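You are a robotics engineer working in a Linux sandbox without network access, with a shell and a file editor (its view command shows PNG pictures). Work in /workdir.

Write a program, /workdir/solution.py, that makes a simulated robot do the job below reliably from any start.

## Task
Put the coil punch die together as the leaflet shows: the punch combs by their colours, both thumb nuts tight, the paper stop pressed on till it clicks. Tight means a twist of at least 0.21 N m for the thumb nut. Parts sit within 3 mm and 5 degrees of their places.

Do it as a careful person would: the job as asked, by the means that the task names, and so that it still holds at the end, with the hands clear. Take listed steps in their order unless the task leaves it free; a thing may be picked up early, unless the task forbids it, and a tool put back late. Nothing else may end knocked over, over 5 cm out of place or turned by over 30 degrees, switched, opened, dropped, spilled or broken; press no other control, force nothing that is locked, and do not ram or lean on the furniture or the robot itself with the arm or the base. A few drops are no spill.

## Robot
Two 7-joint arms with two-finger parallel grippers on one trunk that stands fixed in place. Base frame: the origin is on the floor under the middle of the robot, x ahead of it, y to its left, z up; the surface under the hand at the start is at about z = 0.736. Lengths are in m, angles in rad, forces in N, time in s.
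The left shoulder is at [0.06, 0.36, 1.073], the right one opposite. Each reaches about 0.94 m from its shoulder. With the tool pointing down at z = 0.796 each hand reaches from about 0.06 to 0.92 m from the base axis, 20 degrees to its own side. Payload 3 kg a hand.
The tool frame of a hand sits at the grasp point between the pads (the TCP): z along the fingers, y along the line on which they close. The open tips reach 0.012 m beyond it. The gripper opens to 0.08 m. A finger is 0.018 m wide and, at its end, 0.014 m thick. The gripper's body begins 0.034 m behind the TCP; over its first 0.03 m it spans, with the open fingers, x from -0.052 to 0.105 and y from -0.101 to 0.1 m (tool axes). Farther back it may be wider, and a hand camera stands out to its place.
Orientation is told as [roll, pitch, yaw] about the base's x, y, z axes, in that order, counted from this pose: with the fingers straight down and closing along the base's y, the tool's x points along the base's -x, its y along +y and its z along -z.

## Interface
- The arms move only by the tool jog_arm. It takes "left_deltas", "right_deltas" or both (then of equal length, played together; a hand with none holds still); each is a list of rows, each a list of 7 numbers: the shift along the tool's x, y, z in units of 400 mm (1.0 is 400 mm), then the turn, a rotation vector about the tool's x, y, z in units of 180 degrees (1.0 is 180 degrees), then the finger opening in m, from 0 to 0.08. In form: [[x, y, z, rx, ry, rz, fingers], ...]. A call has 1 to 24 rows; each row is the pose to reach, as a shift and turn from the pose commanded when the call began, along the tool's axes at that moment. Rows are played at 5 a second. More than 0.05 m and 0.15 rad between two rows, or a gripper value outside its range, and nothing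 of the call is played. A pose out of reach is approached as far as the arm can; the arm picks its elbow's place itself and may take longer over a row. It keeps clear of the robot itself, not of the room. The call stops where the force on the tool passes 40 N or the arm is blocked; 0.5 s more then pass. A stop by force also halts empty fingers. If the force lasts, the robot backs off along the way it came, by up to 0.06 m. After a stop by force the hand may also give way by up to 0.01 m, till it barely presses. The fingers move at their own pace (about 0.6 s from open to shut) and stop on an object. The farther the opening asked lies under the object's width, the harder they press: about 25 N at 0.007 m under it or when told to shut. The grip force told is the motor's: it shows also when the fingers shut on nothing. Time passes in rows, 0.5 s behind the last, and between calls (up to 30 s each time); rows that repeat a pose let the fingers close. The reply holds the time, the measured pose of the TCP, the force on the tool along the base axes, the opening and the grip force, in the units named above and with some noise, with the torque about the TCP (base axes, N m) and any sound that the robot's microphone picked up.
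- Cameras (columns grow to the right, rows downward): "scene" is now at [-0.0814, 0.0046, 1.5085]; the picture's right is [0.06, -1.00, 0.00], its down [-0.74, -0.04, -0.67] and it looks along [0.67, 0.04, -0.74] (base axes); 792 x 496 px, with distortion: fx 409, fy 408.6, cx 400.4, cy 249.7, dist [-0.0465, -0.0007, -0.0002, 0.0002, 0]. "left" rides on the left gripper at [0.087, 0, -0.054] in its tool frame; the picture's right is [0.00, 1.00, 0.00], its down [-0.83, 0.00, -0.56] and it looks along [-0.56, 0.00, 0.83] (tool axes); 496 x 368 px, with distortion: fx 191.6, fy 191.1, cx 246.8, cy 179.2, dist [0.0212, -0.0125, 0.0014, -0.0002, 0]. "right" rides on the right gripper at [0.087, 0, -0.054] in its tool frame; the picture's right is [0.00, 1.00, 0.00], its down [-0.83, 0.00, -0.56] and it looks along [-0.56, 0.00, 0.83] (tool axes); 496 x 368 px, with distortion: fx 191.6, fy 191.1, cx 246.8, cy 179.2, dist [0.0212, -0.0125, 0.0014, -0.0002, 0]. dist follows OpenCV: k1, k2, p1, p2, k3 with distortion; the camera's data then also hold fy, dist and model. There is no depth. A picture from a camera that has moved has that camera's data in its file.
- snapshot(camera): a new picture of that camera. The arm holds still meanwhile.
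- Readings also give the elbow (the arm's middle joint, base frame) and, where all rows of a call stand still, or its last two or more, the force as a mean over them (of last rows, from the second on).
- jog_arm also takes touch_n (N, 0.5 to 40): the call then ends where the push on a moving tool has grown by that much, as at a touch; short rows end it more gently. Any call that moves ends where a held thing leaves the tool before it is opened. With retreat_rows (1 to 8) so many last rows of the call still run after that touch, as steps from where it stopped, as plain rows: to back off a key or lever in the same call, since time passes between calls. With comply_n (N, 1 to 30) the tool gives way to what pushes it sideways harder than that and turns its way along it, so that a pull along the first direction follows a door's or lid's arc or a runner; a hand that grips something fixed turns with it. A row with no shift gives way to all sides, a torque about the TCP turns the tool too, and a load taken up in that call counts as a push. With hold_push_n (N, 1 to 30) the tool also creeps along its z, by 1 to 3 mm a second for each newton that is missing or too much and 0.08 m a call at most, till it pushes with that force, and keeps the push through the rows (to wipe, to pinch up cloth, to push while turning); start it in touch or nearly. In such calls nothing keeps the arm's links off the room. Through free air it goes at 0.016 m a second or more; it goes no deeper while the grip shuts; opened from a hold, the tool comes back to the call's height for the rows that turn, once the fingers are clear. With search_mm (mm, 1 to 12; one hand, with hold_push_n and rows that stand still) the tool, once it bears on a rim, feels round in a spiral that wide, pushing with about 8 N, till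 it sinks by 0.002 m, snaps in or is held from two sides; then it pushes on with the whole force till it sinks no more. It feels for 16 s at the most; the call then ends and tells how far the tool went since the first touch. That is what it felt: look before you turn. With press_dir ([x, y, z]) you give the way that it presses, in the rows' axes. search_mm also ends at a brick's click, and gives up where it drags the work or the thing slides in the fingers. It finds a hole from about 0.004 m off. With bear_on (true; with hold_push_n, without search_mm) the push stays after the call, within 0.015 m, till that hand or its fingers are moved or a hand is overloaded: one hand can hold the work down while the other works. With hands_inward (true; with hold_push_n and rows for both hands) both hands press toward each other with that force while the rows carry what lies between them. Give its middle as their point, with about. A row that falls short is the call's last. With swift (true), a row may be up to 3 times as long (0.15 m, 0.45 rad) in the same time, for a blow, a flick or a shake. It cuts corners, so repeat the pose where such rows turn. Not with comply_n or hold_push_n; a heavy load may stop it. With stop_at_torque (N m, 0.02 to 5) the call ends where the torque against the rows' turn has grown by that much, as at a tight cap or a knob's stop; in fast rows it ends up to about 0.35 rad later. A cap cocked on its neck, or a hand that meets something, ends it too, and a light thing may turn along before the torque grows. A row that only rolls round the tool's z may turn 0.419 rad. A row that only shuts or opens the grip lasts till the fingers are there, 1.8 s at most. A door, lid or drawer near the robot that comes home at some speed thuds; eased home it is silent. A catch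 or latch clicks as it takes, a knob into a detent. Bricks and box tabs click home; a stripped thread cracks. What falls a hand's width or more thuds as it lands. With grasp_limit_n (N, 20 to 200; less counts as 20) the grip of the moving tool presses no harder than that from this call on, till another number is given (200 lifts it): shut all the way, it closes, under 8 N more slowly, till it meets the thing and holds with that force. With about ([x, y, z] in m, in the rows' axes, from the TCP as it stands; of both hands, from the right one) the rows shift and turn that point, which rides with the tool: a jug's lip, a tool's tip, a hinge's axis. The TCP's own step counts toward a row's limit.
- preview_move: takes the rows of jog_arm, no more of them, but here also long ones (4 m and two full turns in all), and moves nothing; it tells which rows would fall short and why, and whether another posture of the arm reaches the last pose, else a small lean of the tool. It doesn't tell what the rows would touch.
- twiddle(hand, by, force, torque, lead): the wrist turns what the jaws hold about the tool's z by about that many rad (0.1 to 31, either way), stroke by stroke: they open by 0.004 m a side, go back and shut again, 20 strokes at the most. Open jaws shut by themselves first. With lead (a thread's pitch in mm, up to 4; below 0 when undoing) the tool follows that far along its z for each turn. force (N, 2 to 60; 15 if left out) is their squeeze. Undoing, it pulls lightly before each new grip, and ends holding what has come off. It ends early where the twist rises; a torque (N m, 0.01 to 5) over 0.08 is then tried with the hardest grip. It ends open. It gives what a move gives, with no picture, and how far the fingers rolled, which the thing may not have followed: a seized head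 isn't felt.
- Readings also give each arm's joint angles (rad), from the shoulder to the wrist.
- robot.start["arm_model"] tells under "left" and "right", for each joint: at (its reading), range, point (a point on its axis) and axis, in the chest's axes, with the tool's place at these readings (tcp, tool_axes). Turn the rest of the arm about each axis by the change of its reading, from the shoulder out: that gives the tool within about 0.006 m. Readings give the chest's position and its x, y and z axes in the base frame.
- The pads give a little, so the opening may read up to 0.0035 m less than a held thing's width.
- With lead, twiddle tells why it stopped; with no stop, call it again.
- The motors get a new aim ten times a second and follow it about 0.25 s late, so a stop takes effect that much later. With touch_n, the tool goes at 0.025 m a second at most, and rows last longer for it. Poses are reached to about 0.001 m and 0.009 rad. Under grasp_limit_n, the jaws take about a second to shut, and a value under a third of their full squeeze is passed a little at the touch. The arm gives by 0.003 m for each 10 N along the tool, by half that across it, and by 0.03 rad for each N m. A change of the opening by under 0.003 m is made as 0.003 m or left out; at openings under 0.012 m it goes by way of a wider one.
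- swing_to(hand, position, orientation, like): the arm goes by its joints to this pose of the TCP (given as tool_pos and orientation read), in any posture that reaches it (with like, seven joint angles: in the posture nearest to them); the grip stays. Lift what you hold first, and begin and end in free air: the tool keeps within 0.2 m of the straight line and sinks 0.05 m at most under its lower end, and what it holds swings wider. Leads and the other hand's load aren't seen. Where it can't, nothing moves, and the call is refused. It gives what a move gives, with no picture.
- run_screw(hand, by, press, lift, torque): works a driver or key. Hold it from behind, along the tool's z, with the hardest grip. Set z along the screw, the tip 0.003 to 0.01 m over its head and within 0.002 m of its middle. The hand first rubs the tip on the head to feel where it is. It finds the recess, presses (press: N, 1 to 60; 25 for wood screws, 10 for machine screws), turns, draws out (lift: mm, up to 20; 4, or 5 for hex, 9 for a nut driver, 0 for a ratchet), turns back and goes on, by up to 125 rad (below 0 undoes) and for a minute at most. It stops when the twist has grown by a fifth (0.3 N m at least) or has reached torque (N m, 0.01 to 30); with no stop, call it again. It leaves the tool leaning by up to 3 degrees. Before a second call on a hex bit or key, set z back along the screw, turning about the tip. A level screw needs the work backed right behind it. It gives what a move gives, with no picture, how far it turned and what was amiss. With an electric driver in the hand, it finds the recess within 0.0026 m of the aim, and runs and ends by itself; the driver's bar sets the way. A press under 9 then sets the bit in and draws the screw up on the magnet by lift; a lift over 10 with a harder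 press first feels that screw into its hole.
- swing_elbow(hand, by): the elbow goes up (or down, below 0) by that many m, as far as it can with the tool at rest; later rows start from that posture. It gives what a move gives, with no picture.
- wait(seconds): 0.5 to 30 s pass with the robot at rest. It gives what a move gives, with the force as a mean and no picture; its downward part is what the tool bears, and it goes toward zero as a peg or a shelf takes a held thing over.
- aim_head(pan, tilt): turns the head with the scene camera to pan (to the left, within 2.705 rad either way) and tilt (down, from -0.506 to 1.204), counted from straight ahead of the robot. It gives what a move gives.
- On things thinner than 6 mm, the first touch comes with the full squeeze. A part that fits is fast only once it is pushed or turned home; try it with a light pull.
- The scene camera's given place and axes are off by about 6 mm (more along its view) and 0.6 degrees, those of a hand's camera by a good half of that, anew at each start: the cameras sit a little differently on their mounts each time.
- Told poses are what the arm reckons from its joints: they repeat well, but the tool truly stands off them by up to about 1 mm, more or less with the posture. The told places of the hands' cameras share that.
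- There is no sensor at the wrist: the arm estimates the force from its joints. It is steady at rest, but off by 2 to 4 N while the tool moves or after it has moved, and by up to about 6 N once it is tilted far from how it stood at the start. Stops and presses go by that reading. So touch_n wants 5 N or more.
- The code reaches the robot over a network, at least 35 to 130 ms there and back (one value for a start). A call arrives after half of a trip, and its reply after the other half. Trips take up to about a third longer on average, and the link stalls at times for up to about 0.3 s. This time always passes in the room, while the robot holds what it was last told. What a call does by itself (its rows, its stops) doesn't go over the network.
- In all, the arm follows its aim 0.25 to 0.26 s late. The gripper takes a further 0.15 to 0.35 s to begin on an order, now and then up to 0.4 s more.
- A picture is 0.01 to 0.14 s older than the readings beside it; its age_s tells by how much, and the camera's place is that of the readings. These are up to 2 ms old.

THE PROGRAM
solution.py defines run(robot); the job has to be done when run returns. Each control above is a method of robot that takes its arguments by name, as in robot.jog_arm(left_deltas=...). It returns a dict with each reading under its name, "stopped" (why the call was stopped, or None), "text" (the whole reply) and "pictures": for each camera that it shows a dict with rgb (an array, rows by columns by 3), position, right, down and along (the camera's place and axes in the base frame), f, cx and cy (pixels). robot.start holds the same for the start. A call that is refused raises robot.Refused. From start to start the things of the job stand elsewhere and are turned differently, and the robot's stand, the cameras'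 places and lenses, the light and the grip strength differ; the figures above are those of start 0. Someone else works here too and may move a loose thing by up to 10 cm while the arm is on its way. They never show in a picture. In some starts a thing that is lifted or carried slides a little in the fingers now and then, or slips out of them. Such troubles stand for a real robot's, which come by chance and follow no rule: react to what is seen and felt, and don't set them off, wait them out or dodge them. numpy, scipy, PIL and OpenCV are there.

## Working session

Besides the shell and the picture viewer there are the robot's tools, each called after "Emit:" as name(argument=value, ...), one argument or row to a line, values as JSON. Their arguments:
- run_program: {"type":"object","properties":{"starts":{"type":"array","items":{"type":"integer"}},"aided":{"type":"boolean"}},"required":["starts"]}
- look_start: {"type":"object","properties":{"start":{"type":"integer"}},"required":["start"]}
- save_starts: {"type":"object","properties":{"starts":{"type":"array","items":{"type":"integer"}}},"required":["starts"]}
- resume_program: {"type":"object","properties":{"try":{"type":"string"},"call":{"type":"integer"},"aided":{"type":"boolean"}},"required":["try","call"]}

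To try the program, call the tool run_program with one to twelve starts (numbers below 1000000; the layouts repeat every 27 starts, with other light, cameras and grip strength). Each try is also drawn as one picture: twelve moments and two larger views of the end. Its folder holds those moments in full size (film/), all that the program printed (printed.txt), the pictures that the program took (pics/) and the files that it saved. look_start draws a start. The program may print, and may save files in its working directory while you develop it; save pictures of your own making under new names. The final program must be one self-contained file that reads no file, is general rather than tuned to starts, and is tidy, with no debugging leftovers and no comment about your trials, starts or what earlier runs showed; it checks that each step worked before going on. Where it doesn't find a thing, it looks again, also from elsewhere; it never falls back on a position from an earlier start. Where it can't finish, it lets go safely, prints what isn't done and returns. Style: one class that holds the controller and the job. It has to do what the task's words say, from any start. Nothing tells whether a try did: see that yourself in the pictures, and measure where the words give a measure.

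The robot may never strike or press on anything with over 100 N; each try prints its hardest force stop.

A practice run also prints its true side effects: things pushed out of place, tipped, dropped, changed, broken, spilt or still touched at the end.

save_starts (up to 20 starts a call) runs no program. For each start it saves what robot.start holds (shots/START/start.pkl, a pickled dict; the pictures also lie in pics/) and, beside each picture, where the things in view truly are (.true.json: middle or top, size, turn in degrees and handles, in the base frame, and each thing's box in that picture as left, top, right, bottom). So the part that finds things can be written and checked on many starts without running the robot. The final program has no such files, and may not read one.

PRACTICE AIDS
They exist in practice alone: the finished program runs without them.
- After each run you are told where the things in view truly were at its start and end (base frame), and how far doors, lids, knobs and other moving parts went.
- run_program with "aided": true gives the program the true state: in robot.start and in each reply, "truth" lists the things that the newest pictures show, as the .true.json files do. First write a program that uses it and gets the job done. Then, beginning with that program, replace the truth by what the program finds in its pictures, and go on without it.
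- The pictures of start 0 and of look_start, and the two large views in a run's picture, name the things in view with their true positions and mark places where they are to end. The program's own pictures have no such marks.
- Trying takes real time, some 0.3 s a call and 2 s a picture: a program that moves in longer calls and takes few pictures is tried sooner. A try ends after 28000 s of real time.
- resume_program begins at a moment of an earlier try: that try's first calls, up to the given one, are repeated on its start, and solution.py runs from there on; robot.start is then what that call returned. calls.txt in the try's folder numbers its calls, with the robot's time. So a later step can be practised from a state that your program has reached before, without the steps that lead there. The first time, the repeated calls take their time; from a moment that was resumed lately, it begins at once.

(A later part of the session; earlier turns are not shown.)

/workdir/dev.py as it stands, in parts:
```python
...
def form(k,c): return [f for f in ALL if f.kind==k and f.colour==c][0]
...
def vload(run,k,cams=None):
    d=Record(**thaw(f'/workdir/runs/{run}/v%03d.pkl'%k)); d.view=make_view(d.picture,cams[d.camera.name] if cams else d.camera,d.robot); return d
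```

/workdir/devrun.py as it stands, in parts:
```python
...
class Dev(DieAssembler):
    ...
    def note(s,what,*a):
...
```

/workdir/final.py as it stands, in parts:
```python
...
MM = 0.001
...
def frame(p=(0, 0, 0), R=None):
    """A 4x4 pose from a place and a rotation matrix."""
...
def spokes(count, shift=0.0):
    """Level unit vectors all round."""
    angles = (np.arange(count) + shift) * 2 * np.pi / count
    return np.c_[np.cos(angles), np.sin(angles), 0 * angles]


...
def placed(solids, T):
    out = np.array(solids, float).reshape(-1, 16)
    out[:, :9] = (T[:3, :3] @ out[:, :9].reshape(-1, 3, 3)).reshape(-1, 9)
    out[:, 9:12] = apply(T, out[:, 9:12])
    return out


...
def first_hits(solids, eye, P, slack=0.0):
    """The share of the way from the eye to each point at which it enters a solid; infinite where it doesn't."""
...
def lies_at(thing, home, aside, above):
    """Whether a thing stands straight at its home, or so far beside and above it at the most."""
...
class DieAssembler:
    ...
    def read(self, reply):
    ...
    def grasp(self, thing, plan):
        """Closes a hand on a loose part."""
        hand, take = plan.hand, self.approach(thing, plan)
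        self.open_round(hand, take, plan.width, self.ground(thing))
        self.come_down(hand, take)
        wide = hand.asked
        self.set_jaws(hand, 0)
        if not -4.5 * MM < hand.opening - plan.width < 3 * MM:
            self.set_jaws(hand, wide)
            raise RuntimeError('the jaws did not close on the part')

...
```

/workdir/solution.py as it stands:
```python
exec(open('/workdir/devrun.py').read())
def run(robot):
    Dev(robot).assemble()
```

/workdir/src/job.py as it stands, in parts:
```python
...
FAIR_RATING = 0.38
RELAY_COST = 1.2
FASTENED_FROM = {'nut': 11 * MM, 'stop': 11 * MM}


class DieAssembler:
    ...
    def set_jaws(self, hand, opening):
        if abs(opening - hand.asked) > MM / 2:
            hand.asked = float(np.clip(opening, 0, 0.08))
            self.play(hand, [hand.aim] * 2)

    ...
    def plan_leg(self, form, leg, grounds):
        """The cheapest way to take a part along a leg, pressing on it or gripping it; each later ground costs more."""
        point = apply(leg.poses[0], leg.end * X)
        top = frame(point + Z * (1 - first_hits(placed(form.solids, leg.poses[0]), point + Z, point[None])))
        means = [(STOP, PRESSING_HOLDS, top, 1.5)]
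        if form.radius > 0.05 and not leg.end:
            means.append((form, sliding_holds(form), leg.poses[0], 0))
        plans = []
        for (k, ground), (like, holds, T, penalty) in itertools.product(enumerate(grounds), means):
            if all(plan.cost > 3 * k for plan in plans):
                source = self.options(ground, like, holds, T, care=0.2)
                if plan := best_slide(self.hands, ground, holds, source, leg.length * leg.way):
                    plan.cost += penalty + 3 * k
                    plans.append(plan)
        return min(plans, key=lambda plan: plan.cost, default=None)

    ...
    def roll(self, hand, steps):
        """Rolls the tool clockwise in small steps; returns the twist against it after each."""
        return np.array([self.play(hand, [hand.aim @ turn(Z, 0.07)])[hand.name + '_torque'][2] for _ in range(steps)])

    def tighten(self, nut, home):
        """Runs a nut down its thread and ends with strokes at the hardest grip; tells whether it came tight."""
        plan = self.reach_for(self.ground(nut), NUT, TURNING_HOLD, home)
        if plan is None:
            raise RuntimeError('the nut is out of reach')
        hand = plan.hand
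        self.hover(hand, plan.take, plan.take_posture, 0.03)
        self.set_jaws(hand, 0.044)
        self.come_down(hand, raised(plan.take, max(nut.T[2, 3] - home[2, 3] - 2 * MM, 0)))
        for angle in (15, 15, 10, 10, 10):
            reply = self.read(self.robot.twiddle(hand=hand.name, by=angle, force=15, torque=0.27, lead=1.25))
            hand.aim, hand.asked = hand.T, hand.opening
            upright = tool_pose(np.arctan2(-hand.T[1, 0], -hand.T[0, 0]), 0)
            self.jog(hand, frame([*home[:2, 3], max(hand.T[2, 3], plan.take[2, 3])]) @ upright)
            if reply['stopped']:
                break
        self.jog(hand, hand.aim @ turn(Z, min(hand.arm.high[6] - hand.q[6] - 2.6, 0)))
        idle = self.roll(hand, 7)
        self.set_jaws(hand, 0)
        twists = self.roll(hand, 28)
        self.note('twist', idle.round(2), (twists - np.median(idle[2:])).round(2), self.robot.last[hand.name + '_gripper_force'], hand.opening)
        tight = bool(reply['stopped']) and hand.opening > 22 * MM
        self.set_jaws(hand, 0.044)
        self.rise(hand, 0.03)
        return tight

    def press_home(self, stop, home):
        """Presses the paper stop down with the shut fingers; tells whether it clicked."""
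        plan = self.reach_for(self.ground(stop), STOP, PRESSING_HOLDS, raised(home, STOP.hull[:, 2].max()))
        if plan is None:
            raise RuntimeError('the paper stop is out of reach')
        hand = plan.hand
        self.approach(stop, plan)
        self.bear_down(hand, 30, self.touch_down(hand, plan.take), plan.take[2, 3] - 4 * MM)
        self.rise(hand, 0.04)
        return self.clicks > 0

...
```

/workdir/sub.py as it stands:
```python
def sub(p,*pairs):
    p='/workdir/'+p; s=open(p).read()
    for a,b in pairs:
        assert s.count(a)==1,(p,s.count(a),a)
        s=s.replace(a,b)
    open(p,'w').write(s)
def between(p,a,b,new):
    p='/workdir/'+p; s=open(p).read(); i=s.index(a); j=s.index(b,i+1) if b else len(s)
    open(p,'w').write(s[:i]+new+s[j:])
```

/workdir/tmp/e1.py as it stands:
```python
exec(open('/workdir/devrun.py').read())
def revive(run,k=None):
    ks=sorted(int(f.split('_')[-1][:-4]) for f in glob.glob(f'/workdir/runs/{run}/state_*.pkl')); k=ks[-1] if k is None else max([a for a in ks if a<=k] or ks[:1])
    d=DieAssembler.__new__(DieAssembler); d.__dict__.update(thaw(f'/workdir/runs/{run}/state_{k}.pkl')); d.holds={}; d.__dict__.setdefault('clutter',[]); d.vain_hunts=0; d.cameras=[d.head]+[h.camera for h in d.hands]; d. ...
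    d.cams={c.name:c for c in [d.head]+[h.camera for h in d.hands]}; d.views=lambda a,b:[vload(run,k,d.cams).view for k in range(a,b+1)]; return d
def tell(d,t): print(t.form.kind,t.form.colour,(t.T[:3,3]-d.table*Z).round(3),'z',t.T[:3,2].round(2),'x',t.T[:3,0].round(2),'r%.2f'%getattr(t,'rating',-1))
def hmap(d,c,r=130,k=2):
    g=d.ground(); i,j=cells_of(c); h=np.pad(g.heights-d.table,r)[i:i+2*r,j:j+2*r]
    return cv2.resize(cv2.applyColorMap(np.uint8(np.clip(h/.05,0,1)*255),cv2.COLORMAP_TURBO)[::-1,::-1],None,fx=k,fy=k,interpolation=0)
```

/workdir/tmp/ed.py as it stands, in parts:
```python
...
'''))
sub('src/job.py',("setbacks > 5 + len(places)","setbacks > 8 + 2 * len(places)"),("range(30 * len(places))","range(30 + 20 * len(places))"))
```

Emit:
run_program(
  starts=[136,139,140,143,145,154,156,153],
  aided=true,
)

```text
start 136: the program ran to its end; ended at 1684 s after 936 calls; force stops 0; side effects: none; picture: runs/031_start136/film.png
truly, at the start (base frame, m): die shoe middle [0.724, 0.126, 0.787], turned 152.0 degrees; chip pan middle [0.555, 0.134, 0.739], turned -97.0 degrees; die plate middle [0.556, 0.395, 0.757], turned -83.0 degrees; guide plate middle [0.635, 0.404, 0.758], turned -83.0 degrees; top bar middle [0.715, 0.414, 0.758], turned -83.0 degrees; punch comb middle [0.733, -0.029, 0.748], turned 72.0 degrees; punch comb middle [0.816, -0.15, 0.748], turned 176.0 degrees; punch comb middle [0.749, -0.299, 0.753], turned 16.0 degrees; punch comb middle [0.784, -0.195, 0.767], turned -83.0 degrees; punch comb middle [0.772, -0.1, 0.768], turned -83.0 degrees; spacer ring middle [0.642, -0.069, 0.743], turned -84.0 degrees; pillar sleeve middle [0.823, -0.088, 0.741], turned 130.0 degrees; spacer ring middle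 [0.603, -0.13, 0.749], turned -95.0 degrees; pillar sleeve middle [0.539, -0.106, 0.741], turned -34.0 degrees; thumb nut middle [0.677, -0.239, 0.749], turned 175.0 degrees; thumb nut middle [0.703, -0.327, 0.739], turned -139.0 degrees
truly, at the end (base frame, m): die shoe middle [0.724, 0.126, 0.787], turned 152.0 degrees; chip pan middle [0.718, 0.115, 0.755], turned 152.0 degrees; die plate middle [0.718, 0.115, 0.771], turned -28.0 degrees; guide plate middle [0.718, 0.115, 0.788], turned -28.0 degrees; top bar middle [0.718, 0.115, 0.821], turned -28.0 degrees; thumb nut middle [0.793, 0.075, 0.836], turned 150.0 degrees; thumb nut middle [0.643, 0.155, 0.836], turned -114.0 degrees; paper stop middle [0.802, 0.119, 0.766], turned 133.0 degrees; binding disc middle [0.55, 0.692, 0.756], turned -83.0 degrees; binding disc middle [0.544, 0.738, 0.756], turned -83.0 degrees; binding disc middle [0.539, 0.784, 0.756], turned -83.0 degrees; binding disc middle [0.533, 0.829, 0.756], turned -83.0 degrees; binding disc middle [0.626, 0.725, 0.756], turned -83.0 degrees
The die is put together.

start 139: the program ran to its end; ended at 1951 s after 1123 calls; force stops 0; side effects: none; picture: runs/031_start139/film.png
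truly, at the start (base frame, m): die shoe middle [0.6, 0.181, 0.794], turned 99.0 degrees; chip pan middle [0.728, 0.233, 0.747], turned 110.0 degrees; die plate middle [0.557, 0.431, 0.765], turned -89.0 degrees; guide plate middle [0.467, 0.275, 0.744], turned -100.0 degrees; top bar middle [0.724, 0.409, 0.754], turned 178.0 degrees; punch comb middle [0.789, -0.019, 0.758], turned 124.0 degrees; punch comb middle [0.681, -0.15, 0.756], turned -18.0 degrees; punch comb middle [0.792, -0.2, 0.76], turned -53.0 degrees; punch comb middle [0.718, -0.181, 0.774], turned -89.0 degrees; punch comb middle [0.78, -0.134, 0.758], turned 104.0 degrees; spacer ring middle [0.657, -0.045, 0.751], turned -102.0 degrees; pillar sleeve middle [0.501, 0.128, 0.748], turned -50.0 degrees; spacer ring middle [0.582, -0.137, 0.751], turned -86.0 degrees; pillar sleeve middle [0.5, 0.064, 0.748], turned -167.0 degrees; thumb nut middle [0.573, -0.088, 0.757], turned -13.0 degrees; thumb nut middle [0.653, -0.212, 0.757], turned -148.0 degrees
truly, at the end (base frame, m): die shoe middle [0.6, 0.181, 0.794], turned 98.0 degrees; chip pan middle [0.588, 0.179, 0.763], turned 99.0 degrees; die plate middle [0.588, 0.179, 0.779], turned -82.0 degrees; guide plate middle [0.588, 0.179, 0.796], turned -82.0 degrees; top bar middle [0.588, 0.179, 0.828], turned 98.0 degrees; punch comb middle [0.581, 0.228, 0.801], turned 98.0 degrees; punch comb middle [0.584, 0.204, 0.8], turned 98.0 degrees; punch comb middle [0.592, 0.155, 0.8], turned -82.0 degrees; punch comb middle [0.595, 0.13, 0.801], turned -82.0 degrees; thumb nut middle [0.575, 0.263, 0.843], turned 10.0 degrees; thumb nut middle [0.601, 0.095, 0.843], turned -159.0 degrees; paper stop middle [0.641, 0.113, 0.774], turned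 24.0 degrees; binding disc middle [0.584, 0.727, 0.764], turned -89.0 degrees; binding disc middle [0.584, 0.773, 0.764], turned -89.0 degrees
Setback with the comb: the part has slipped out of the jaws
Setback with the stop: the part is not where it was
The die is put together.

start 140: the program ran to its end; ended at 1729 s after 984 calls; force stops 0; side effects: none; picture: runs/031_start140/film.png
truly, at the start (base frame, m): die shoe middle [0.725, 0.005, 0.797], turned 95.0 degrees; chip pan middle [0.595, 0.017, 0.749], turned 99.0 degrees; die plate middle [0.61, 0.298, 0.767], turned -90.0 degrees; guide plate middle [0.52, 0.23, 0.746], turned -97.0 degrees; top bar middle [0.828, 0.356, 0.754], turned -116.0 degrees; punch comb middle [0.817, -0.191, 0.761], turned -178.0 degrees; punch comb middle [0.825, -0.286, 0.762], turned 83.0 degrees; punch comb middle [0.788, -0.411, 0.753], turned -95.0 degrees; punch comb middle [0.763, -0.316, 0.777], turned -90.0 degrees; punch comb middle [0.733, -0.23, 0.758], turned -12.0 degrees; spacer ring middle [0.617, -0.202, 0.753], turned -113.0 degrees; pillar sleeve middle [0.482, -0.111, 0.751], turned -25.0 degrees; spacer ring middle [0.683, -0.172, 0.763], turned -88.0 degrees; pillar sleeve middle [0.498, -0.272, 0.751], turned -107.0 degrees; thumb nut middle [0.669, -0.288, 0.759], turned 134.0 degrees; thumb nut middle [0.605, -0.32, 0.759], turned -154.0 degrees
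truly, at the end (base frame, m): die shoe middle [0.725, 0.005, 0.797], turned 95.0 degrees; chip pan middle [0.713, 0.004, 0.765], turned 95.0 degrees; die plate middle [0.713, 0.004, 0.781], turned -85.0 degrees; guide plate middle [0.713, 0.004, 0.798], turned -85.0 degrees; top bar middle [0.713, 0.004, 0.831], turned 95.0 degrees; punch comb middle [0.717, -0.046, 0.804], turned -85.0 degrees; punch comb middle [0.715, -0.021, 0.803], turned 95.0 degrees; punch comb middle [0.713, 0.004, 0.802], turned 95.0 degrees; punch comb middle [0.711, 0.028, 0.803], turned -85.0 degrees; punch comb middle [0.708, 0.053, 0.804], turned 95.0 degrees; spacer ring middle [0.705, 0.089, 0.789], turned -138.0 degrees; spacer ring middle [0.72, -0.08, 0.789], turned -82.0 degrees; pillar sleeve middle [0.721, -0.081, 0.815], turned -112.0 degrees; thumb nut middle [0.705, 0.089, 0.846], turned 81.0 degrees; thumb nut middle [0.721, -0.081, 0.846], turned -154.0 degrees; paper stop middle [0.762, -0.064, 0.776], turned 163.0 degrees
Setback with the comb: the jaws did not close on the part
The die is put together.

start 143: the program ran to its end; ended at 1831 s after 982 calls; force stops 0; side effects: none; picture: runs/031_start143/film.png
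truly, at the start (base frame, m): die shoe middle [0.71, 0.085, 0.791], turned 129.0 degrees; chip pan middle [0.519, 0.066, 0.743], turned 79.0 degrees; die plate middle [0.611, 0.338, 0.761], turned -95.0 degrees; guide plate middle [0.691, 0.332, 0.762], turned -95.0 degrees; top bar middle [0.842, 0.348, 0.748], turned 27.0 degrees; punch comb middle [0.681, -0.095, 0.755], turned -168.0 degrees; punch comb middle [0.721, -0.237, 0.771], turned -95.0 degrees; punch comb middle [0.68, -0.288, 0.752], turned -105.0 degrees; punch comb middle [0.76, -0.295, 0.752], turned -38.0 degrees; punch comb middle [0.771, -0.226, 0.745], turned 63.0 degrees; spacer ring middle [0.69, -0.139, 0.747], turned -90.0 degrees; pillar sleeve middle [0.464, -0.139, 0.745], turned -123.0 degrees; spacer ring middle [0.643, -0.175, 0.747], turned -96.0 degrees; pillar sleeve middle [0.844, -0.262, 0.745], turned 94.0 degrees; thumb nut middle [0.586, -0.179, 0.753], turned 144.0 degrees; thumb nut middle [0.61, -0.279, 0.753], turned -86.0 degrees
truly, at the end (base frame, m): die shoe middle [0.692, 0.085, 0.791], turned 121.0 degrees; chip pan middle [0.682, 0.079, 0.759], turned 121.0 degrees; die plate middle [0.682, 0.08, 0.775], turned -59.0 degrees; guide plate middle [0.682, 0.08, 0.792], turned -59.0 degrees; top bar middle [0.682, 0.079, 0.825], turned -59.0 degrees; thumb nut middle [0.638, 0.152, 0.84], turned 158.0 degrees; thumb nut middle [0.725, 0.006, 0.84], turned -87.0 degrees; paper stop middle [0.756, 0.039, 0.77], turned -22.0 degrees
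Setback with the comb: the place above the work is out of reach
Setback with the sleeve: the part is not where it was
The die is put together.

start 145: the program ran to its end; ended at 1630 s after 879 calls; force stops 0; side effects: none; picture: runs/031_start145/film.png
truly, at the start (base frame, m): die shoe middle [0.649, 0.106, 0.798], turned 117.0 degrees; chip pan middle [0.472, 0.012, 0.751], turned -47.0 degrees; die plate middle [0.507, 0.384, 0.769], turned -84.0 degrees; guide plate middle [0.443, 0.283, 0.748], turned 88.0 degrees; top bar middle [0.736, 0.431, 0.755], turned 38.0 degrees; punch comb middle [0.802, -0.054, 0.762], turned -67.0 degrees; punch comb middle [0.788, -0.143, 0.763], turned 27.0 degrees; punch comb middle [0.803, -0.3, 0.764], turned -141.0 degrees; punch comb middle [0.83, -0.249, 0.763], turned 54.0 degrees; punch comb middle [0.759, -0.101, 0.762], turned -101.0 degrees; spacer ring middle [0.586, -0.087, 0.755], turned -94.0 degrees; pillar sleeve middle [0.769, 0.19, 0.752], turned -67.0 degrees; spacer ring middle [0.658, -0.155, 0.755], turned -82.0 degrees; pillar sleeve middle [0.761, -0.198, 0.762], turned -179.0 degrees; thumb nut middle [0.663, -0.231, 0.761], turned -77.0 degrees; thumb nut middle [0.68, -0.323, 0.751], turned -4.0 degrees
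truly, at the end (base frame, m): die shoe middle [0.649, 0.106, 0.798], turned 117.0 degrees; chip pan middle [0.638, 0.101, 0.767], turned -63.0 degrees; die plate middle [0.638, 0.101, 0.783], turned -63.0 degrees; guide plate middle [0.638, 0.101, 0.8], turned 117.0 degrees; top bar middle [0.638, 0.1, 0.833], turned -63.0 degrees; punch comb middle [0.615, 0.145, 0.805], turned -62.0 degrees; punch comb middle [0.626, 0.123, 0.804], turned 117.0 degrees; punch comb middle [0.649, 0.079, 0.804], turned 117.0 degrees; pillar sleeve middle [0.599, 0.176, 0.816], turned -115.0 degrees; thumb nut middle [0.599, 0.176, 0.848], turned -81.0 degrees; thumb nut middle [0.677, 0.025, 0.848], turned -20.0 degrees; paper stop middle [0.71, 0.056, 0.778], turned 67.0 degrees; binding disc middle [0.505, 0.681, 0.768], turned -84.0 degrees; binding disc middle [0.5, 0.727, 0.768], turned -84.0 degrees; binding disc middle [0.496, 0.773, 0.768], turned -84.0 degrees; binding disc middle [0.491, 0.819, 0.768], turned -84.0 degrees
Setback with the nut: the part has slipped out of the jaws
The die is put together.

start 154: the program ran to its end; ended at 1606 s after 867 calls; force stops 0; side effects: none; picture: runs/031_start154/film.png
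truly, at the start (base frame, m): die shoe middle [0.541, 0.169, 0.788], turned 78.0 degrees; chip pan middle [0.421, 0.304, 0.74], turned -81.0 degrees; die plate middle [0.529, 0.422, 0.758], turned -93.0 degrees; guide plate middle [0.59, 0.417, 0.759], turned -92.0 degrees; top bar middle [0.67, 0.413, 0.759], turned -92.0 degrees; punch comb middle [0.595, 0.003, 0.752], turned 5.0 degrees; punch comb middle [0.613, -0.137, 0.749], turned -177.0 degrees; punch comb middle [0.708, -0.24, 0.754], turned -57.0 degrees; punch comb middle [0.662, -0.219, 0.763], turned 107.0 degrees; punch comb middle [0.669, -0.098, 0.749], turned -174.0 degrees; spacer ring middle [0.471, -0.061, 0.744], turned -88.0 degrees; pillar sleeve middle [0.673, 0.089, 0.742], turned 98.0 degrees; spacer ring middle [0.521, -0.102, 0.744], turned -112.0 degrees; pillar sleeve middle [0.443, 0.193, 0.742], turned 161.0 degrees; thumb nut middle [0.558, -0.212, 0.75], turned -127.0 degrees; thumb nut middle [0.469, -0.298, 0.746], turned 170.0 degrees
truly, at the end (base frame, m): die shoe middle [0.54, 0.169, 0.788], turned 78.0 degrees; chip pan middle [0.528, 0.172, 0.756], turned -102.0 degrees; die plate middle [0.528, 0.172, 0.772], turned -102.0 degrees; guide plate middle [0.528, 0.171, 0.789], turned -102.0 degrees; top bar middle [0.528, 0.172, 0.822], turned -102.0 degrees; punch comb middle [0.539, 0.22, 0.795], turned -102.0 degrees; punch comb middle [0.533, 0.196, 0.794], turned -102.0 degrees; punch comb middle [0.528, 0.171, 0.793], turned 78.0 degrees; punch comb middle [0.523, 0.147, 0.794], turned 78.0 degrees; punch comb middle [0.517, 0.123, 0.795], turned -102.0 degrees; pillar sleeve middle [0.546, 0.255, 0.806], turned 85.0 degrees; pillar sleeve middle [0.51, 0.089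, 0.806], turned 89.0 degrees; thumb nut middle [0.51, 0.088, 0.837], turned -71.0 degrees; thumb nut middle [0.546, 0.255, 0.837], turned 47.0 degrees; paper stop middle [0.555, 0.091, 0.767], turned -27.0 degrees; binding disc middle [0.552, 0.715, 0.758], turned -92.0 degrees
Setback with the nut: the part is not where it was
The die is put together.

start 156: the program ran to its end; ended at 1985 s after 1078 calls; force stops 0; side effects: none; picture: runs/031_start156/film.png
truly, at the start (base frame, m): die shoe middle [0.672, 0.101, 0.796], turned 16.0 degrees; chip pan middle [0.5, 0.302, 0.749], turned -95.0 degrees; die plate middle [0.603, 0.404, 0.767], turned -84.0 degrees; guide plate middle [0.835, 0.489, 0.746], turned -60.0 degrees; top bar middle [0.743, 0.418, 0.768], turned -86.0 degrees; punch comb middle [0.765, -0.076, 0.758], turned -58.0 degrees; punch comb middle [0.74, -0.188, 0.767], turned 27.0 degrees; punch comb middle [0.777, -0.267, 0.758], turned -160.0 degrees; punch comb middle [0.772, -0.222, 0.762], turned -26.0 degrees; punch comb middle [0.865, -0.127, 0.76], turned -60.0 degrees; spacer ring middle [0.729, -0.079, 0.753], turned -80.0 degrees; pillar sleeve middle [0.578, -0.302, 0.75], turned 98.0 degrees; spacer ring middle [0.758, -0.123, 0.753], turned -91.0 degrees; pillar sleeve middle [0.661, -0.318, 0.75], turned 112.0 degrees; thumb nut middle [0.645, -0.113, 0.759], turned -132.0 degrees; thumb nut middle [0.655, -0.204, 0.759], turned 11.0 degrees
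truly, at the end (base frame, m): die shoe middle [0.672, 0.101, 0.796], turned 16.0 degrees; chip pan middle [0.669, 0.113, 0.765], turned 17.0 degrees; die plate middle [0.669, 0.113, 0.781], turned 16.0 degrees; guide plate middle [0.668, 0.113, 0.798], turned 16.0 degrees; top bar middle [0.669, 0.112, 0.831], turned -164.0 degrees; pillar sleeve middle [0.587, 0.089, 0.814], turned 107.0 degrees; pillar sleeve middle [0.75, 0.136, 0.814], turned 58.0 degrees; thumb nut middle [0.75, 0.137, 0.846], turned -127.0 degrees; thumb nut middle [0.587, 0.089, 0.846], turned -10.0 degrees; paper stop middle [0.611, 0.051, 0.776], turned -44.0 degrees; binding disc middle [0.59, 0.695, 0.766], turned -84.0 degrees; binding disc middle [0.585, 0.741, 0.766], turned -84.0 degrees; binding disc middle [0.579, 0.787, 0.766], turned -84.0 degrees
Setback with the comb: the part has slipped out of the jaws
Setback with the comb: the fingers met something
Setback with the comb: the fingers met something
Setback with the comb: the fingers met something
Setback with the comb: the fingers met something
The die is put together.

start 153: the program ran to its end; ended at 2032 s after 1186 calls; force stops 0; side effects: none; picture: runs/031_start153/film.png
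truly, at the start (base frame, m): die shoe middle [0.761, 0.262, 0.793], turned 100.0 degrees; chip pan middle [0.549, 0.168, 0.746], turned 35.0 degrees; die plate middle [0.56, 0.487, 0.764], turned -86.0 degrees; guide plate middle [0.613, 0.496, 0.765], turned -84.0 degrees; top bar middle [0.723, 0.505, 0.765], turned -85.0 degrees; punch comb middle [0.794, -0.006, 0.749], turned 93.0 degrees; punch comb middle [0.757, -0.064, 0.773], turned -86.0 degrees; punch comb middle [0.664, -0.113, 0.755], turned 63.0 degrees; punch comb middle [0.723, -0.14, 0.755], turned -117.0 degrees; punch comb middle [0.727, 0.024, 0.755], turned 4.0 degrees; spacer ring middle [0.626, 0.004, 0.75], turned -81.0 degrees; pillar sleeve middle [0.861, -0.129, 0.747], turned 166.0 degrees; spacer ring middle [0.715, -0.057, 0.75], turned -95.0 degrees; pillar sleeve middle [0.844, 0.099, 0.747], turned 112.0 degrees; thumb nut middle [0.592, -0.079, 0.756], turned 135.0 degrees; thumb nut middle [0.632, -0.214, 0.75], turned -87.0 degrees
truly, at the end (base frame, m): die shoe middle [0.76, 0.262, 0.793], turned 100.0 degrees; chip pan middle [0.749, 0.26, 0.762], turned -80.0 degrees; die plate middle [0.748, 0.26, 0.778], turned -80.0 degrees; guide plate middle [0.749, 0.26, 0.795], turned -80.0 degrees; top bar middle [0.748, 0.26, 0.828], turned -80.0 degrees; punch comb middle [0.757, 0.211, 0.8], turned 99.0 degrees; punch comb middle [0.744, 0.285, 0.799], turned -80.0 degrees; punch comb middle [0.749, 0.26, 0.798], turned 100.0 degrees; punch comb middle [0.753, 0.236, 0.799], turned 100.0 degrees; punch comb middle [0.74, 0.309, 0.8], turned 100.0 degrees; pillar sleeve middle [0.763, 0.176, 0.811], turned 144.0 degrees; pillar sleeve middle [0.734, 0.343, 0.811], turned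 69.0 degrees; thumb nut middle [0.733, 0.343, 0.843], turned 138.0 degrees; thumb nut middle [0.764, 0.176, 0.843], turned 4.0 degrees; paper stop middle [0.804, 0.196, 0.773], turned 65.0 degrees; binding disc middle [0.568, 0.785, 0.763], turned -86.0 degrees
Setback with the comb: the part is not where it was
Setback with the comb: the jaws did not close on the part
Setback with the comb: it found no way there; nothing moved
The die is put together.
```

```bash
cd /workdir && for d in runs/031*; do echo $d; ./lg $d | tr '\n' '~' | sed 's/~ \([-0-9.]* [-0-9.]*\.[^~]*\]\)/ \1/g' | tr '~' '\n' | grep -E " twist \[" | sed 's/0\././g' | cut -c1-260; done; ./lg 031_start153 | tail -12 | cut -c1-170
```

```text
runs/031_start136
 713 1220 140 twist [.19 .19 .1 .17 .14 .17 .08] [.52 .43 .3 .18 .19 .12 .1 -.18 .19 .49 .5 .12 . .05 -.14 -.08 .5 .21 .15 .15 .25 .18 -.01 .26 .35 .2 .07 .13] 28.4 .0296
 798 1481 144 twist [.16 .2 .15 .18 .19 .1 .08] [.21 .06 .06 .09 .03 .35 .35 .35 .38 .31 .14 .33 -.05 -.16 .27 .44 .32 .22 .04 .02 -.12 -.04 .39 .17 .21 .1 . .21] 27.9 .0294
runs/031_start139
 917 1520 176 twist [.05 -.01 .04 .08 .02 . -.05] [.39 .46 .35 .35 .31 .19 .18 .05 .28 .5 .39 .27 .22 .23 .2 .05 .44 .59 .46 .43 .26 .15 .09 .18 .51 .48 .35 .29] 35.7 .0294
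 997 1771 180 twist [.07 .13 .08 .03 -.07 . .1] [.5 .56 .47 .44 .36 .2 .18 .05 -.03 .16 .52 .37 .16 .22 .22 .14 .09 .47 .46 .33 .29 .19 .17 .11 .11 .58 .36 .37] 35.9 .0294
runs/031_start140
 755 1261 155 twist [-.21 -.23 -.24 -.23 -.22 -.2 -.17] [.49 .42 .35 .18 .15 .17 . .05 .23 .35 .26 .13 .11 .08 -.16 -.14 .37 .32 .32 .21 .17 .11 .02 .26 .54 .42 .27 .19] 29.6 .0296
 839 1521 159 twist [.07 . .12 . .14 .06 .11] [.17 .27 .27 .28 .24 .07 .15 -.16 -.15 .14 .32 .3 .14 .11 .17 -.01 -.14 .13 .19 .16 .24 .02 .24 . .17 .21 .02 .24] 29.8 .0286
runs/031_start143
 799 1416 145 twist [-.06 -.04 . -.05 . -.1 -.16] [.36 .34 .26 .1 .13 .1 .03 -.01 .32 .46 .39 .24 .11 .13 .07 .08 .52 .37 .31 .29 -.01 .19 . .33 .39 .35 .25 .07] 29.7 .0294
 885 1687 149 twist [-.18 . -.05 -.09 -.06 -.04 -.02] [.24 .4 .28 .25 .17 .2 -.01 .01 .45 .49 .35 .24 .19 .08 -.05 .24 .38 .23 .28 .04 .11 .01 .02 .27 .23 .35 .36 .24] 3.5 .0294
runs/031_start145
 649 1170 108 twist [-.06 .07 -.15 -.14 -.13 -.2 -.16] [.29 .3 .29 .49 .59 .37 .44 .13 .19 .19 -.12 .29 .59 .35 .25 .21 .06 -.01 -.07 .43 .33 .38 .31 .12 .09 .03 .19 .46] 39.5 .0289
 776 1484 116 twist [-.09 -.2 -.13 -.23 -.12 -.13 -.05] [.37 .43 .53 .52 .2 .13 .1 .11 -.06 .31 .43 .51 .37 .21 .06 -.13 -.03 .55 .35 .29 .3 .12 .08 -.1 .33 .37 .42 .2] 4.3 .0292
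runs/031_start153
 947 1567 174 twist [.2 .22 .2 .15 .18 .13 .05] [.33 .28 .49 .42 .49 .4 .21 .16 .12 .54 .73 .54 .45 .31 .13 -.01 .07 .41 .43 .34 .25 .31 .13 -.06 .37 .59 .46 .4] 44.0 .0293
1049 1846 181 twist [.13 .15 .1 .05 .04 .1 -.03] [.3 .38 .59 .29 .45 .43 .35 .38 .15 .15 .53 .81 .74 .48 .25 .13 .18 .11 .46 .58 .45 .4 .33 .25 .2 .47 .83 .79] 43.5 .0288
runs/031_start154
 715 1236 140 twist [.09 .06 .05 .13 .08 .15 .08] [.41 .41 .49 .33 .39 .27 .26 .07 .05 .2 .55 .45 .3 .08 .1 .14 -.01 .3 .3 .36 .16 .2 .17 .11 .02 .45 .34 .31] 36.9 .029
 800 1499 143 twist [.11 .09 .07 .05 . .16 .09] [.46 .42 .39 .14 .24 .16 .03 .18 .64 .51 .46 .26 .26 .21 .08 -.2 .48 .47 .32 .28 .29 .2 -.04 .19 .5 .44 .38 .22] 37.0 .0294
runs/031_start156
 903 1599 268 twist [.17 -.01 .08 .1 .13 .12 .12] [.22 .2 .32 .4 .4 .26 .06 .2 .12 -.02 .08 .59 .37 .12 .04 .17 .19 -.12 .27 .43 .36 .27 .2 -.05 . .12 .35 .5] 34.4 .029
 981 1844 272 twist [.05 -.05 .08 .09 .03 .1 .22] [.49 .55 .3 .32 .41 .03 -.01 -.01 .56 .38 .46 .44 .3 .08 . -.16 .35 .23 .26 .35 .28 . -.11 .3 .41 .32 .26 .24] 33.4 .0294
1126 1951 195 die v194 [-0. -0.5 0.2] [0. 0. 0.1] r0.27 180.25 0.27 0.40
1128 1955 195 down [0.8 0.1 3.1] F0 w20.8 STOP
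1129 1958 195 <jog_arm>  [0.0009, 0.0007, -0.0124] / heard: snap /  it sank and bears again, or is held from two sides (M)
1129 1958 195 down [1.4 -0.9 0.5] F1 w20.8 
1138 1968 195 pick v195 [0.5 0.2 -0.] [-0.4 1. 0.] 0.50 14.00
1141 1974 195 down [0.5 -0.5 0.] F0 w0.0 
1142 1976 195 down [0.5 0.3 4.4] F1 w0.0 STOP
1152 1983 195 bear [-20.1 4.1 27.7] [-0.3 0.1 14.4] [0.799 0.192 0.808]
1155 1986 195 seat v196 [0. 0. 0.] [0. 0. 0.] r0.00
1171 2007 198 found shoe green v197-200 [0.761 0.261 0.] 0.33
1183 2026 198 seat v201 [0.2 -0.8 0.8] [0.5 0.4 -0.3] r0.64
1186 2032 198 END []
```

```bash
cd /workdir && ./lg 031_start156 | awk '($1>=330 && $1<=760)' | grep -v "route\|load\| die \|seat v" | cut -c1-140 | grep -B7 -A5 "SETBACK" | head -70; echo; ./lg 031_start153 | grep -v "route" | grep -B4 -A3 SETBACK | cut -c1-140; ./lg 031_start140 | grep -v "route" | grep -B3 -A3 SETBACK | cut -c1-140;  ./lg 031_start143 | grep -v "route" | grep -B1 -A1 "out of reach" | cut -c1-140
```

```text
 363 568 97 down [0. 0.1 -0.2] F2 w19.8 
 379 586 98 down [0.2 -0.2 0.1] F-2 w15.8 
 380 589 98 down [0.1 0. 0.5] F-2 w15.8 
 383 593 100 PLAN comb yellow right > seat c0.7/0.7 w16 lean 0>-0 drop 0
 389 601 100 pick v70 [0.2 -0.6 -0.2] [-0.2 -0.5 0.5] 0.73 54.00
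 392 606 100 down [-0.1 0. -0.3] F-1 w39.9 
 401 616 100 <swing_to> stopped (right hand): the held thing left the tool (M)
 402 618 100 SETBACK the part has slipped out of the jaws
 403 619 100 HUNT comb [0.725 0.053 0.855]
 418 638 105 found comb yellow v73-76 [0.689 0.076 0.026] 0.40 [0.661 0.098 0.089] 0.29
 431 660 111 found comb yellow v77-79 [0.688 0.077 0.027] 0.36 [0.638 0.089 0.09] 0.35 [0.654 0.088 0.077] 0.31
 431 660 111 found comb yellow v77-79 [0.689 0.076 0.026] 0.41
 432 667 112 PLAN comb blue right > seat c2.3/2.3 w24 lean -14>60 drop 0
--
 546 825 120 down [0. 0. 6.2] F1 w15.8 STOP
 547 827 120 <jog_arm>  [0.0, -0.0002, -0.0057] /  it sank and bears again, or is held from two sides (M)
 547 827 120 down [-0.4 -0.3 0.2] F-0 w15.8 
 553 834 133 SLIDE comb 0 [0.04 -0.075 0.] 1.8545081506715075
 559 853 133 pick v100 [0.2 0.2 0.1] [1.1 1. -1.7] 0.59 163.00
 562 858 133 down [0.5 0.6 15.6] F0 w0.0 STOP
 563 860 133 down [0.5 0.6 15.7] F0 w0.0 STOP
 563 860 133 SETBACK the fingers met something
 578 876 139 found comb yellow v101-103 [0.689 0.077 0.026] 0.48 [0.652 0.081 0.069] 0.26
 578 876 139 found comb yellow v101-103 [0.689 0.077 0.026] 0.48
 579 882 153 SLIDE comb 0 [-0.005 -0.085 0.] 1.8237094483172254
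 587 908 153 pick v104 [0.1 0.4 -0.2] [-0.8 0.8 0.] 0.60 74.00
 590 913 153 down [0.3 -0.2 16.1] F-2 w0.0 STOP
 591 915 153 down [0.2 -0.5 16.] F-2 w0.0 STOP
 591 915 153 SETBACK the fingers met something
 608 940 154 found comb yellow v105-107 [0.689 0.077 0.027] 0.60
 608 940 154 found comb yellow v105-107 [0.69 0.077 0.027] 0.60
 609 942 177 SLIDE comb 0 [0.038 -0.076 0.] 2.957675814024295
 613 969 178 pick v108 [-0.1 0.1 -0.5] [2.7 -1. 0.7] 0.63 162.00
 616 974 178 down [-0. -0.1 14.] F-2 w0.0 STOP
 617 976 178 down [-0.2 -0.3 13.9] F-1 w0.0 STOP
 617 976 178 SETBACK the fingers met something
 631 992 183 found comb yellow v109-111 [0.69 0.077 0.026] 0.46 [0.656 0.077 0.068] 0.23
 631 992 183 found comb yellow v109-111 [0.69 0.077 0.026] 0.46
 632 998 228 SLIDE comb 0 [0.002 -0.06 0.] 3.0049650937400223
 640 1040 228 pick v112 [0.1 0.2 -0.] [-0.7 0.8 0.] 0.40 144.00
 643 1046 228 down [0.3 -0.5 15.3] F1 w0.0 STOP
 644 1047 228 down [-0.2 -0.5 15.3] F0 w0.0 STOP
 644 1047 228 SETBACK the fingers met something
 661 1073 229 found comb yellow v113-115 [0.69 0.077 0.026] 0.61
 661 1073 229 found comb yellow v113-115 [0.69 0.077 0.026] 0.61
 662 1075 248 PLAN comb yellow left > spot [0.57 -0.12] z-0 c6.3/13.3 w22 lean -18>50 drop 0
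 669 1105 248 pick v116 [0. 0.2 0.2] [-2.3 0.8 0.3] 0.47 123.00
 672 1111 248 down [0.3 -0. 0.6] F-1 w25.1 

 313 500 80 down [0.1 0.3 0.5] F-1 w36.0 
 318 506 80 seat v64 [0.8 -0.4 0.5] [-0.1 -0.1 -0.3] r0.90
 319 507 83 PLAN comb yellow left > seat c0.7/0.7 w16 lean -20>-20 drop 0
 325 516 83 pick v65 [-0.5 -0.9 1.2] [3.2 -0.5 2.2] 0.33 54.00
 325 516 83 SETBACK the part is not where it was
 335 527 84 found comb yellow v66-68 [0.758 -0.065 0.05] 0.63
 335 527 84 found comb yellow v66-68 [0.758 -0.065 0.05] 0.64
 336 529 86 PLAN comb yellow left > seat c1.0/1.0 w16 lean 30>30 drop 0
 339 534 86 pick v69 [-0.5 0.4 0.1] [-0.5 -1.5 -0.2] 0.75 54.00
 342 539 86 down [-0.5 0.4 -0.1] F1 w40.0 
 344 542 86 SETBACK the jaws did not close on the part
 357 557 87 found comb yellow v70-72 [0.758 -0.065 0.049] 0.56
 357 557 87 found comb yellow v70-72 [0.758 -0.065 0.049] 0.57
 358 559 90 PLAN comb yellow left > seat c1.2/1.2 w24 lean -12>-10 drop 0
--
 394 610 92 pick v78 [-1.2 -1.5 -0.8] [2.7 -1.1 -0.2] 0.57 127.50
 397 616 92 down [-0.3 -0.7 2.5] F1 w48.0 STOP
 403 621 92 load v80 [0.3 -0. -0.2] [0. 1.3 0.] r0.44 0.03 0.05 0.44 0.54
 409 628 93 REFUSED swing_to it found no way there; nothing moved
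 409 628 93 SETBACK it found no way there; nothing moved
 413 638 93 down [0.1 -0.3 20.6] F1 w23.2 STOP
 428 654 94 found comb yellow v81-83 [0.526 0.105 0.008] 0.57
 428 654 94 found comb yellow v81-83 [0.526 0.105 0.008] 0.57
 412 624 101 PLAN comb red right > seat c5.3/5.3 w24 lean -28>80 drop 10
 419 635 101 pick v76 [0.6 -0.3 -0.1] [-0.1 0.4 -0.3] 0.57 110.00
 422 640 101 down [-0.6 0.2 0.2] F2 w27.6 
 424 643 101 SETBACK the jaws did not close on the part
 441 664 103 found comb red v77-79 [0.781 -0.409 0.013] 0.58
 441 664 103 found comb red v77-79 [0.781 -0.409 0.013] 0.58
 442 666 112 PLAN comb red right > spot [0.55 -0.09] z0 c1.6/5.3 w16 lean -9>-10 drop 0
 455 744 104 load v78 [0. -0.1 -0.5] [-0. 3.4 0.1] r0.45 0.18 0.12 0.45 0.13
 455 744 104 SETBACK the place above the work is out of reach
 460 756 105 down [-0. -0.2 21.6] F2 w23.5 STOP
```

```bash
cd /workdir && export OMP_NUM_THREADS=1 && cat ov | head -30; python - <<'E'
exec(open('/workdir/tmp/e1.py').read())
ims=[]
for r,k in (('031_start156',100),('031_start156',102),('031_start156',106),('031_start156',114),('031_start153',69),('031_start153',70)):
    v=vload(r,k).view; ims.append(pic(v)[::-1,::-1])
cv2.imwrite('tmp/m.png',np.vstack([np.hstack(ims[:3]),np.hstack(ims[3:])]))
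E
```

```text
#!/usr/bin/env python
# usage: ov cols size run:k,k,k run:k ... ; montage of overlay pictures -> tmp/m.png
import sys,glob,cv2
sys.path.insert(0,'/workdir')
from mont import mont
ims=[]; S=int(sys.argv[2])
for a in sys.argv[3:]:
    r,ks=a.split(':')
    for k in ks.split(','):
        for f in sorted(glob.glob('/workdir/runs/%s/n%03d_%s*.jpg'%(r,int(k.rstrip('lpds')),k[-1] if k[-1].isalpha() else ''))):
            i=cv2.imread(f); i=cv2.resize(i,None,fx=S/max(i.shape[:2]),fy=S/max(i.shape[:2]),interpolation=cv2.INTER_AREA); cv2.putText(i,k,(2,14),0,.5,(0,255,255)); ims.append(i)
mont(ims,int(sys.argv[1]),'/workdir/tmp/m.png')
```

View /workdir/tmp/m.png

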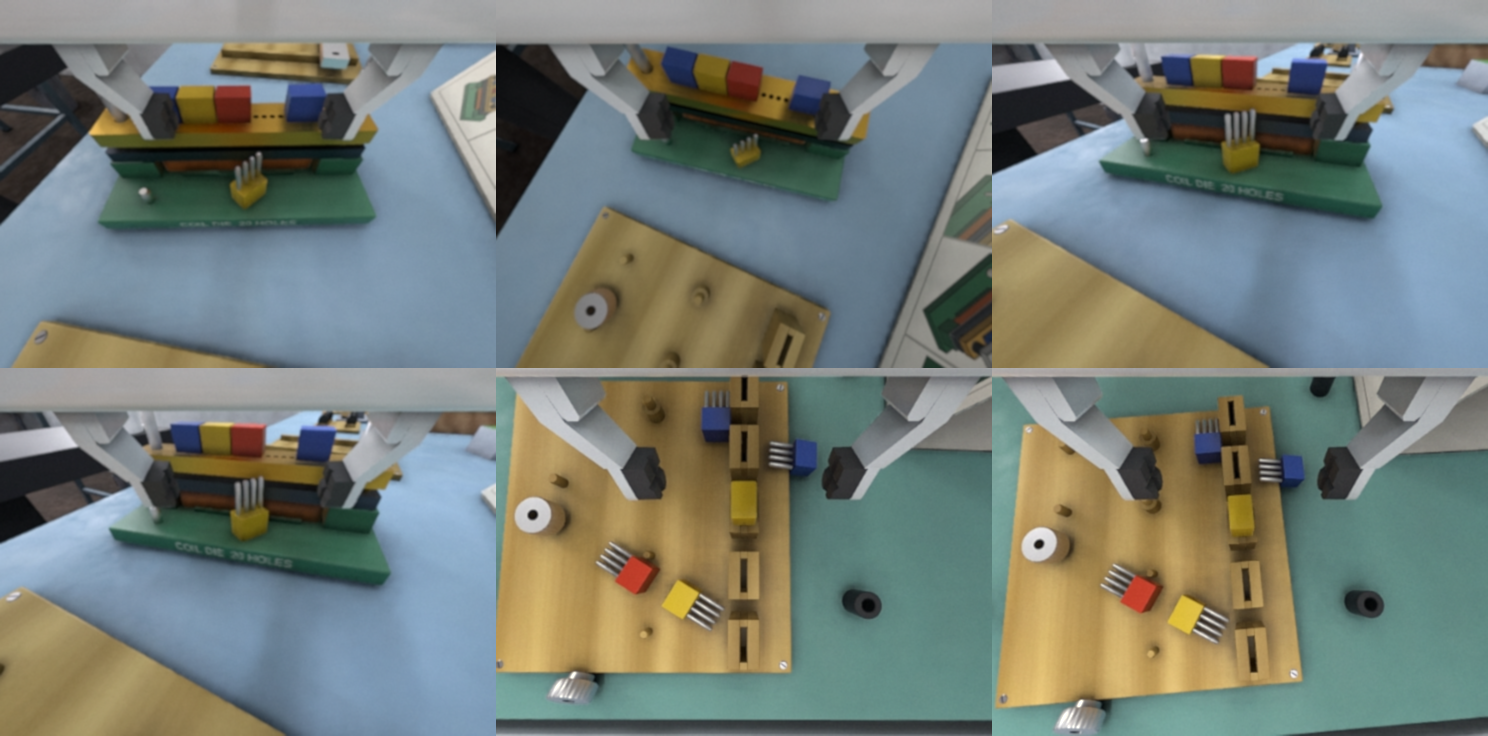

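```bash
cd /workdir && export OMP_NUM_THREADS=1 && python - <<'E'
from sub import *
sub('src/job.py',
("""        top = frame(point + Z * (1 - first_hits(placed(form.solids, leg.poses[0]), point + Z, point[None])))
        means = [(STOP, PRESSING_HOLDS, top, 1.5)]
""","""        depths = first_hits(placed(form.solids, leg.poses[0]), point + Z, point + 3 * MM * spokes(12))
        means = [(STOP, PRESSING_HOLDS, frame(point + Z * (1 - depths.min())), 1.5)]
"""),
("""        idle = self.roll(hand, 7)
        self.set_jaws(hand, 0)
        twists = self.roll(hand, 28)
        self.note('twist', idle.round(2), (twists - np.median(idle[2:])).round(2), self.robot.last[hand.name + '_gripper_force'], hand.opening)
        tight = bool(reply['stopped']) and hand.opening > 22 * MM
""","""        idle = self.roll(hand, 7)[1:].mean()
        self.set_jaws(hand, 0)
        twist = np.convolve(self.roll(hand, 28) - idle, np.ones(3) / 3, 'valid').max()
        self.note('twist', twist)
        print(f'The thumb nut stood a twist of {twist:.2f} N m.')
        tight = twist > 1.15 * TIGHT_TWIST and hand.opening > 22 * MM
"""),
("""ends with strokes at the hardest grip; tells whether it came tight.""","""ends with a stroke at the hardest grip; tells whether it is felt tight."""),
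("RELAY_COST = 1.2\n","RELAY_COST = 1.2\nTIGHT_TWIST = 0.21\n"),
("""        \"\"\"Presses the paper stop down with the shut fingers; tells whether it clicked.\"\"\"
""","""        \"\"\"Presses the paper stop down with the shut fingers unless it has clicked home; tells whether it clicked.\"\"\"
        if self.clicks and lies_at(stop, home, 2 * MM, 1.2 * MM):
            return True
"""))
exec(open('/workdir/tmp/e1.py').read())
for k in (319,336,358):
    d=revive('031_start153',k)
    for t in d.loose:
        if t.form is COMBS['yellow'] and t.T[2,3]-d.table>.04: tell(d,t)
print(d.fixtures[-2].T[:3,1])
for k in (412,442):
    d=revive('031_start140',k)
    for t in d.loose:
        if t.form is COMBS['red']: tell(d,t)
for k in (481,505):
    d=revive('030_start107',k)
    for t in d.loose:
        if t.form is COMBS['yellow']: tell(d,t)
E
./lg 031_start153 | awk '$1>=336 && $1<=380' | cut -c1-130; grep -h -c "did not close" runs/02[2-8]*/log.txt runs/03*/log.txt | tr '\n' ' '
```

```text
comb yellow [ 0.756 -0.065  0.049] z [0. 0. 1.] x [-0.07  1.   -0.  ] r0.71
comb yellow [ 0.758 -0.065  0.05 ] z [-0.01  0.01  1.  ] x [-0.08  1.   -0.01] r0.64
comb yellow [ 0.758 -0.065  0.049] z [-0.02 -0.02  1.  ] x [-0.06  1.    0.01] r0.57
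[-0.072  0.997  0.   ]
comb red [ 0.775 -0.411  0.014] z [-1.    0.09  0.03] x [-0.1  -0.89 -0.45] r0.65
comb red [ 0.781 -0.409  0.013] z [-0.99  0.1  -0.02] x [ 0.02  0.01 -1.  ] r0.58
comb yellow [ 0.721 -0.26   0.015] z [ 0.4   0.88 -0.25] x [-0.78  0.47  0.42] r0.72
comb yellow [ 0.724 -0.255  0.013] z [ 0.33  0.94 -0.02] x [-0.01 -0.01 -1.  ] r0.52
 336 529 86 PLAN comb yellow left > seat c1.0/1.0 w16 lean 30>30 drop 0
 339 534 86 pick v69 [-0.5 0.4 0.1] [-0.5 -1.5 -0.2] 0.75 54.00
 342 539 86 down [-0.5 0.4 -0.1] F1 w40.0 
 344 542 86 SETBACK the jaws did not close on the part
 357 557 87 found comb yellow v70-72 [0.758 -0.065 0.049] 0.56
 357 557 87 found comb yellow v70-72 [0.758 -0.065 0.049] 0.57
 358 559 90 PLAN comb yellow left > seat c1.2/1.2 w24 lean -12>-10 drop 0
 362 567 90 pick v73 [0.2 -0.1 0.2] [-1.3 1.6 0.6] 0.79 58.00
 365 571 90 down [0.3 -0. 0.2] F1 w47.5 
 371 577 90 load v75 [0.1 0.3 -0.4] [-0.1 -0.4 -0.] r0.53 -0.06 -0.16 0.53 0.22
 372 578 90 route n3 in 0.17(0.17,0.31) top 0.22 
 378 586 90 load v76 [-0.1 -0.1 0.1] [0.2 1.8 -0.1] r0.56 0.15 0.18 0.56 0.57
 378 586 91 die v76 [0.5 -0.2 0.3] [0. 0. 0.] r0.64 686.00 0.64 0.67
 380 590 91 down [0.2 -0.2 -0.4] F0 w23.5 
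0 0 0 0 0 0 0 0 0 0 0 0 0 0 0 0 0 0 0 0 0 0 0 0 0 0 1 0 0 0 0 0 1 0 0 0 0 0 0 0 0 1 0 0 1 0 0 
```

```bash
cd /workdir && export OMP_NUM_THREADS=1 && python - <<'E'
from sub import *
sub('src/job.py',
("""        if not -4.5 * MM < hand.opening - plan.width < 3 * MM:
""","""        if not -4.5 * MM < hand.opening - plan.width < 3 * MM:
            self.note('opening', hand.opening)
"""))
E
python build.py && cp final.py solution.py && cp -r src old/src_ctx8b
grep -n "note\|print" solution.py
```

```text
2316 lines; long: []
unknown attrs set()
unused []
955:    """The board or the rack, found by the footprint that its wood leaves on the table."""
2120:        print(f'The thumb nut stood a twist of {twist:.2f} N m.')
2248:                print('Setback while pulling the shoe nearer:', setback)
2287:                print(f'Setback with the {places[0].form.kind}: {setback}')
2299:                print(f'The {hand.name} hand stays where it is: {setback}')
2309:            print('Cannot go on:', setback)
2312:        print('Not done: ' + ', '.join(missing) if missing else 'The die is put together.')
```

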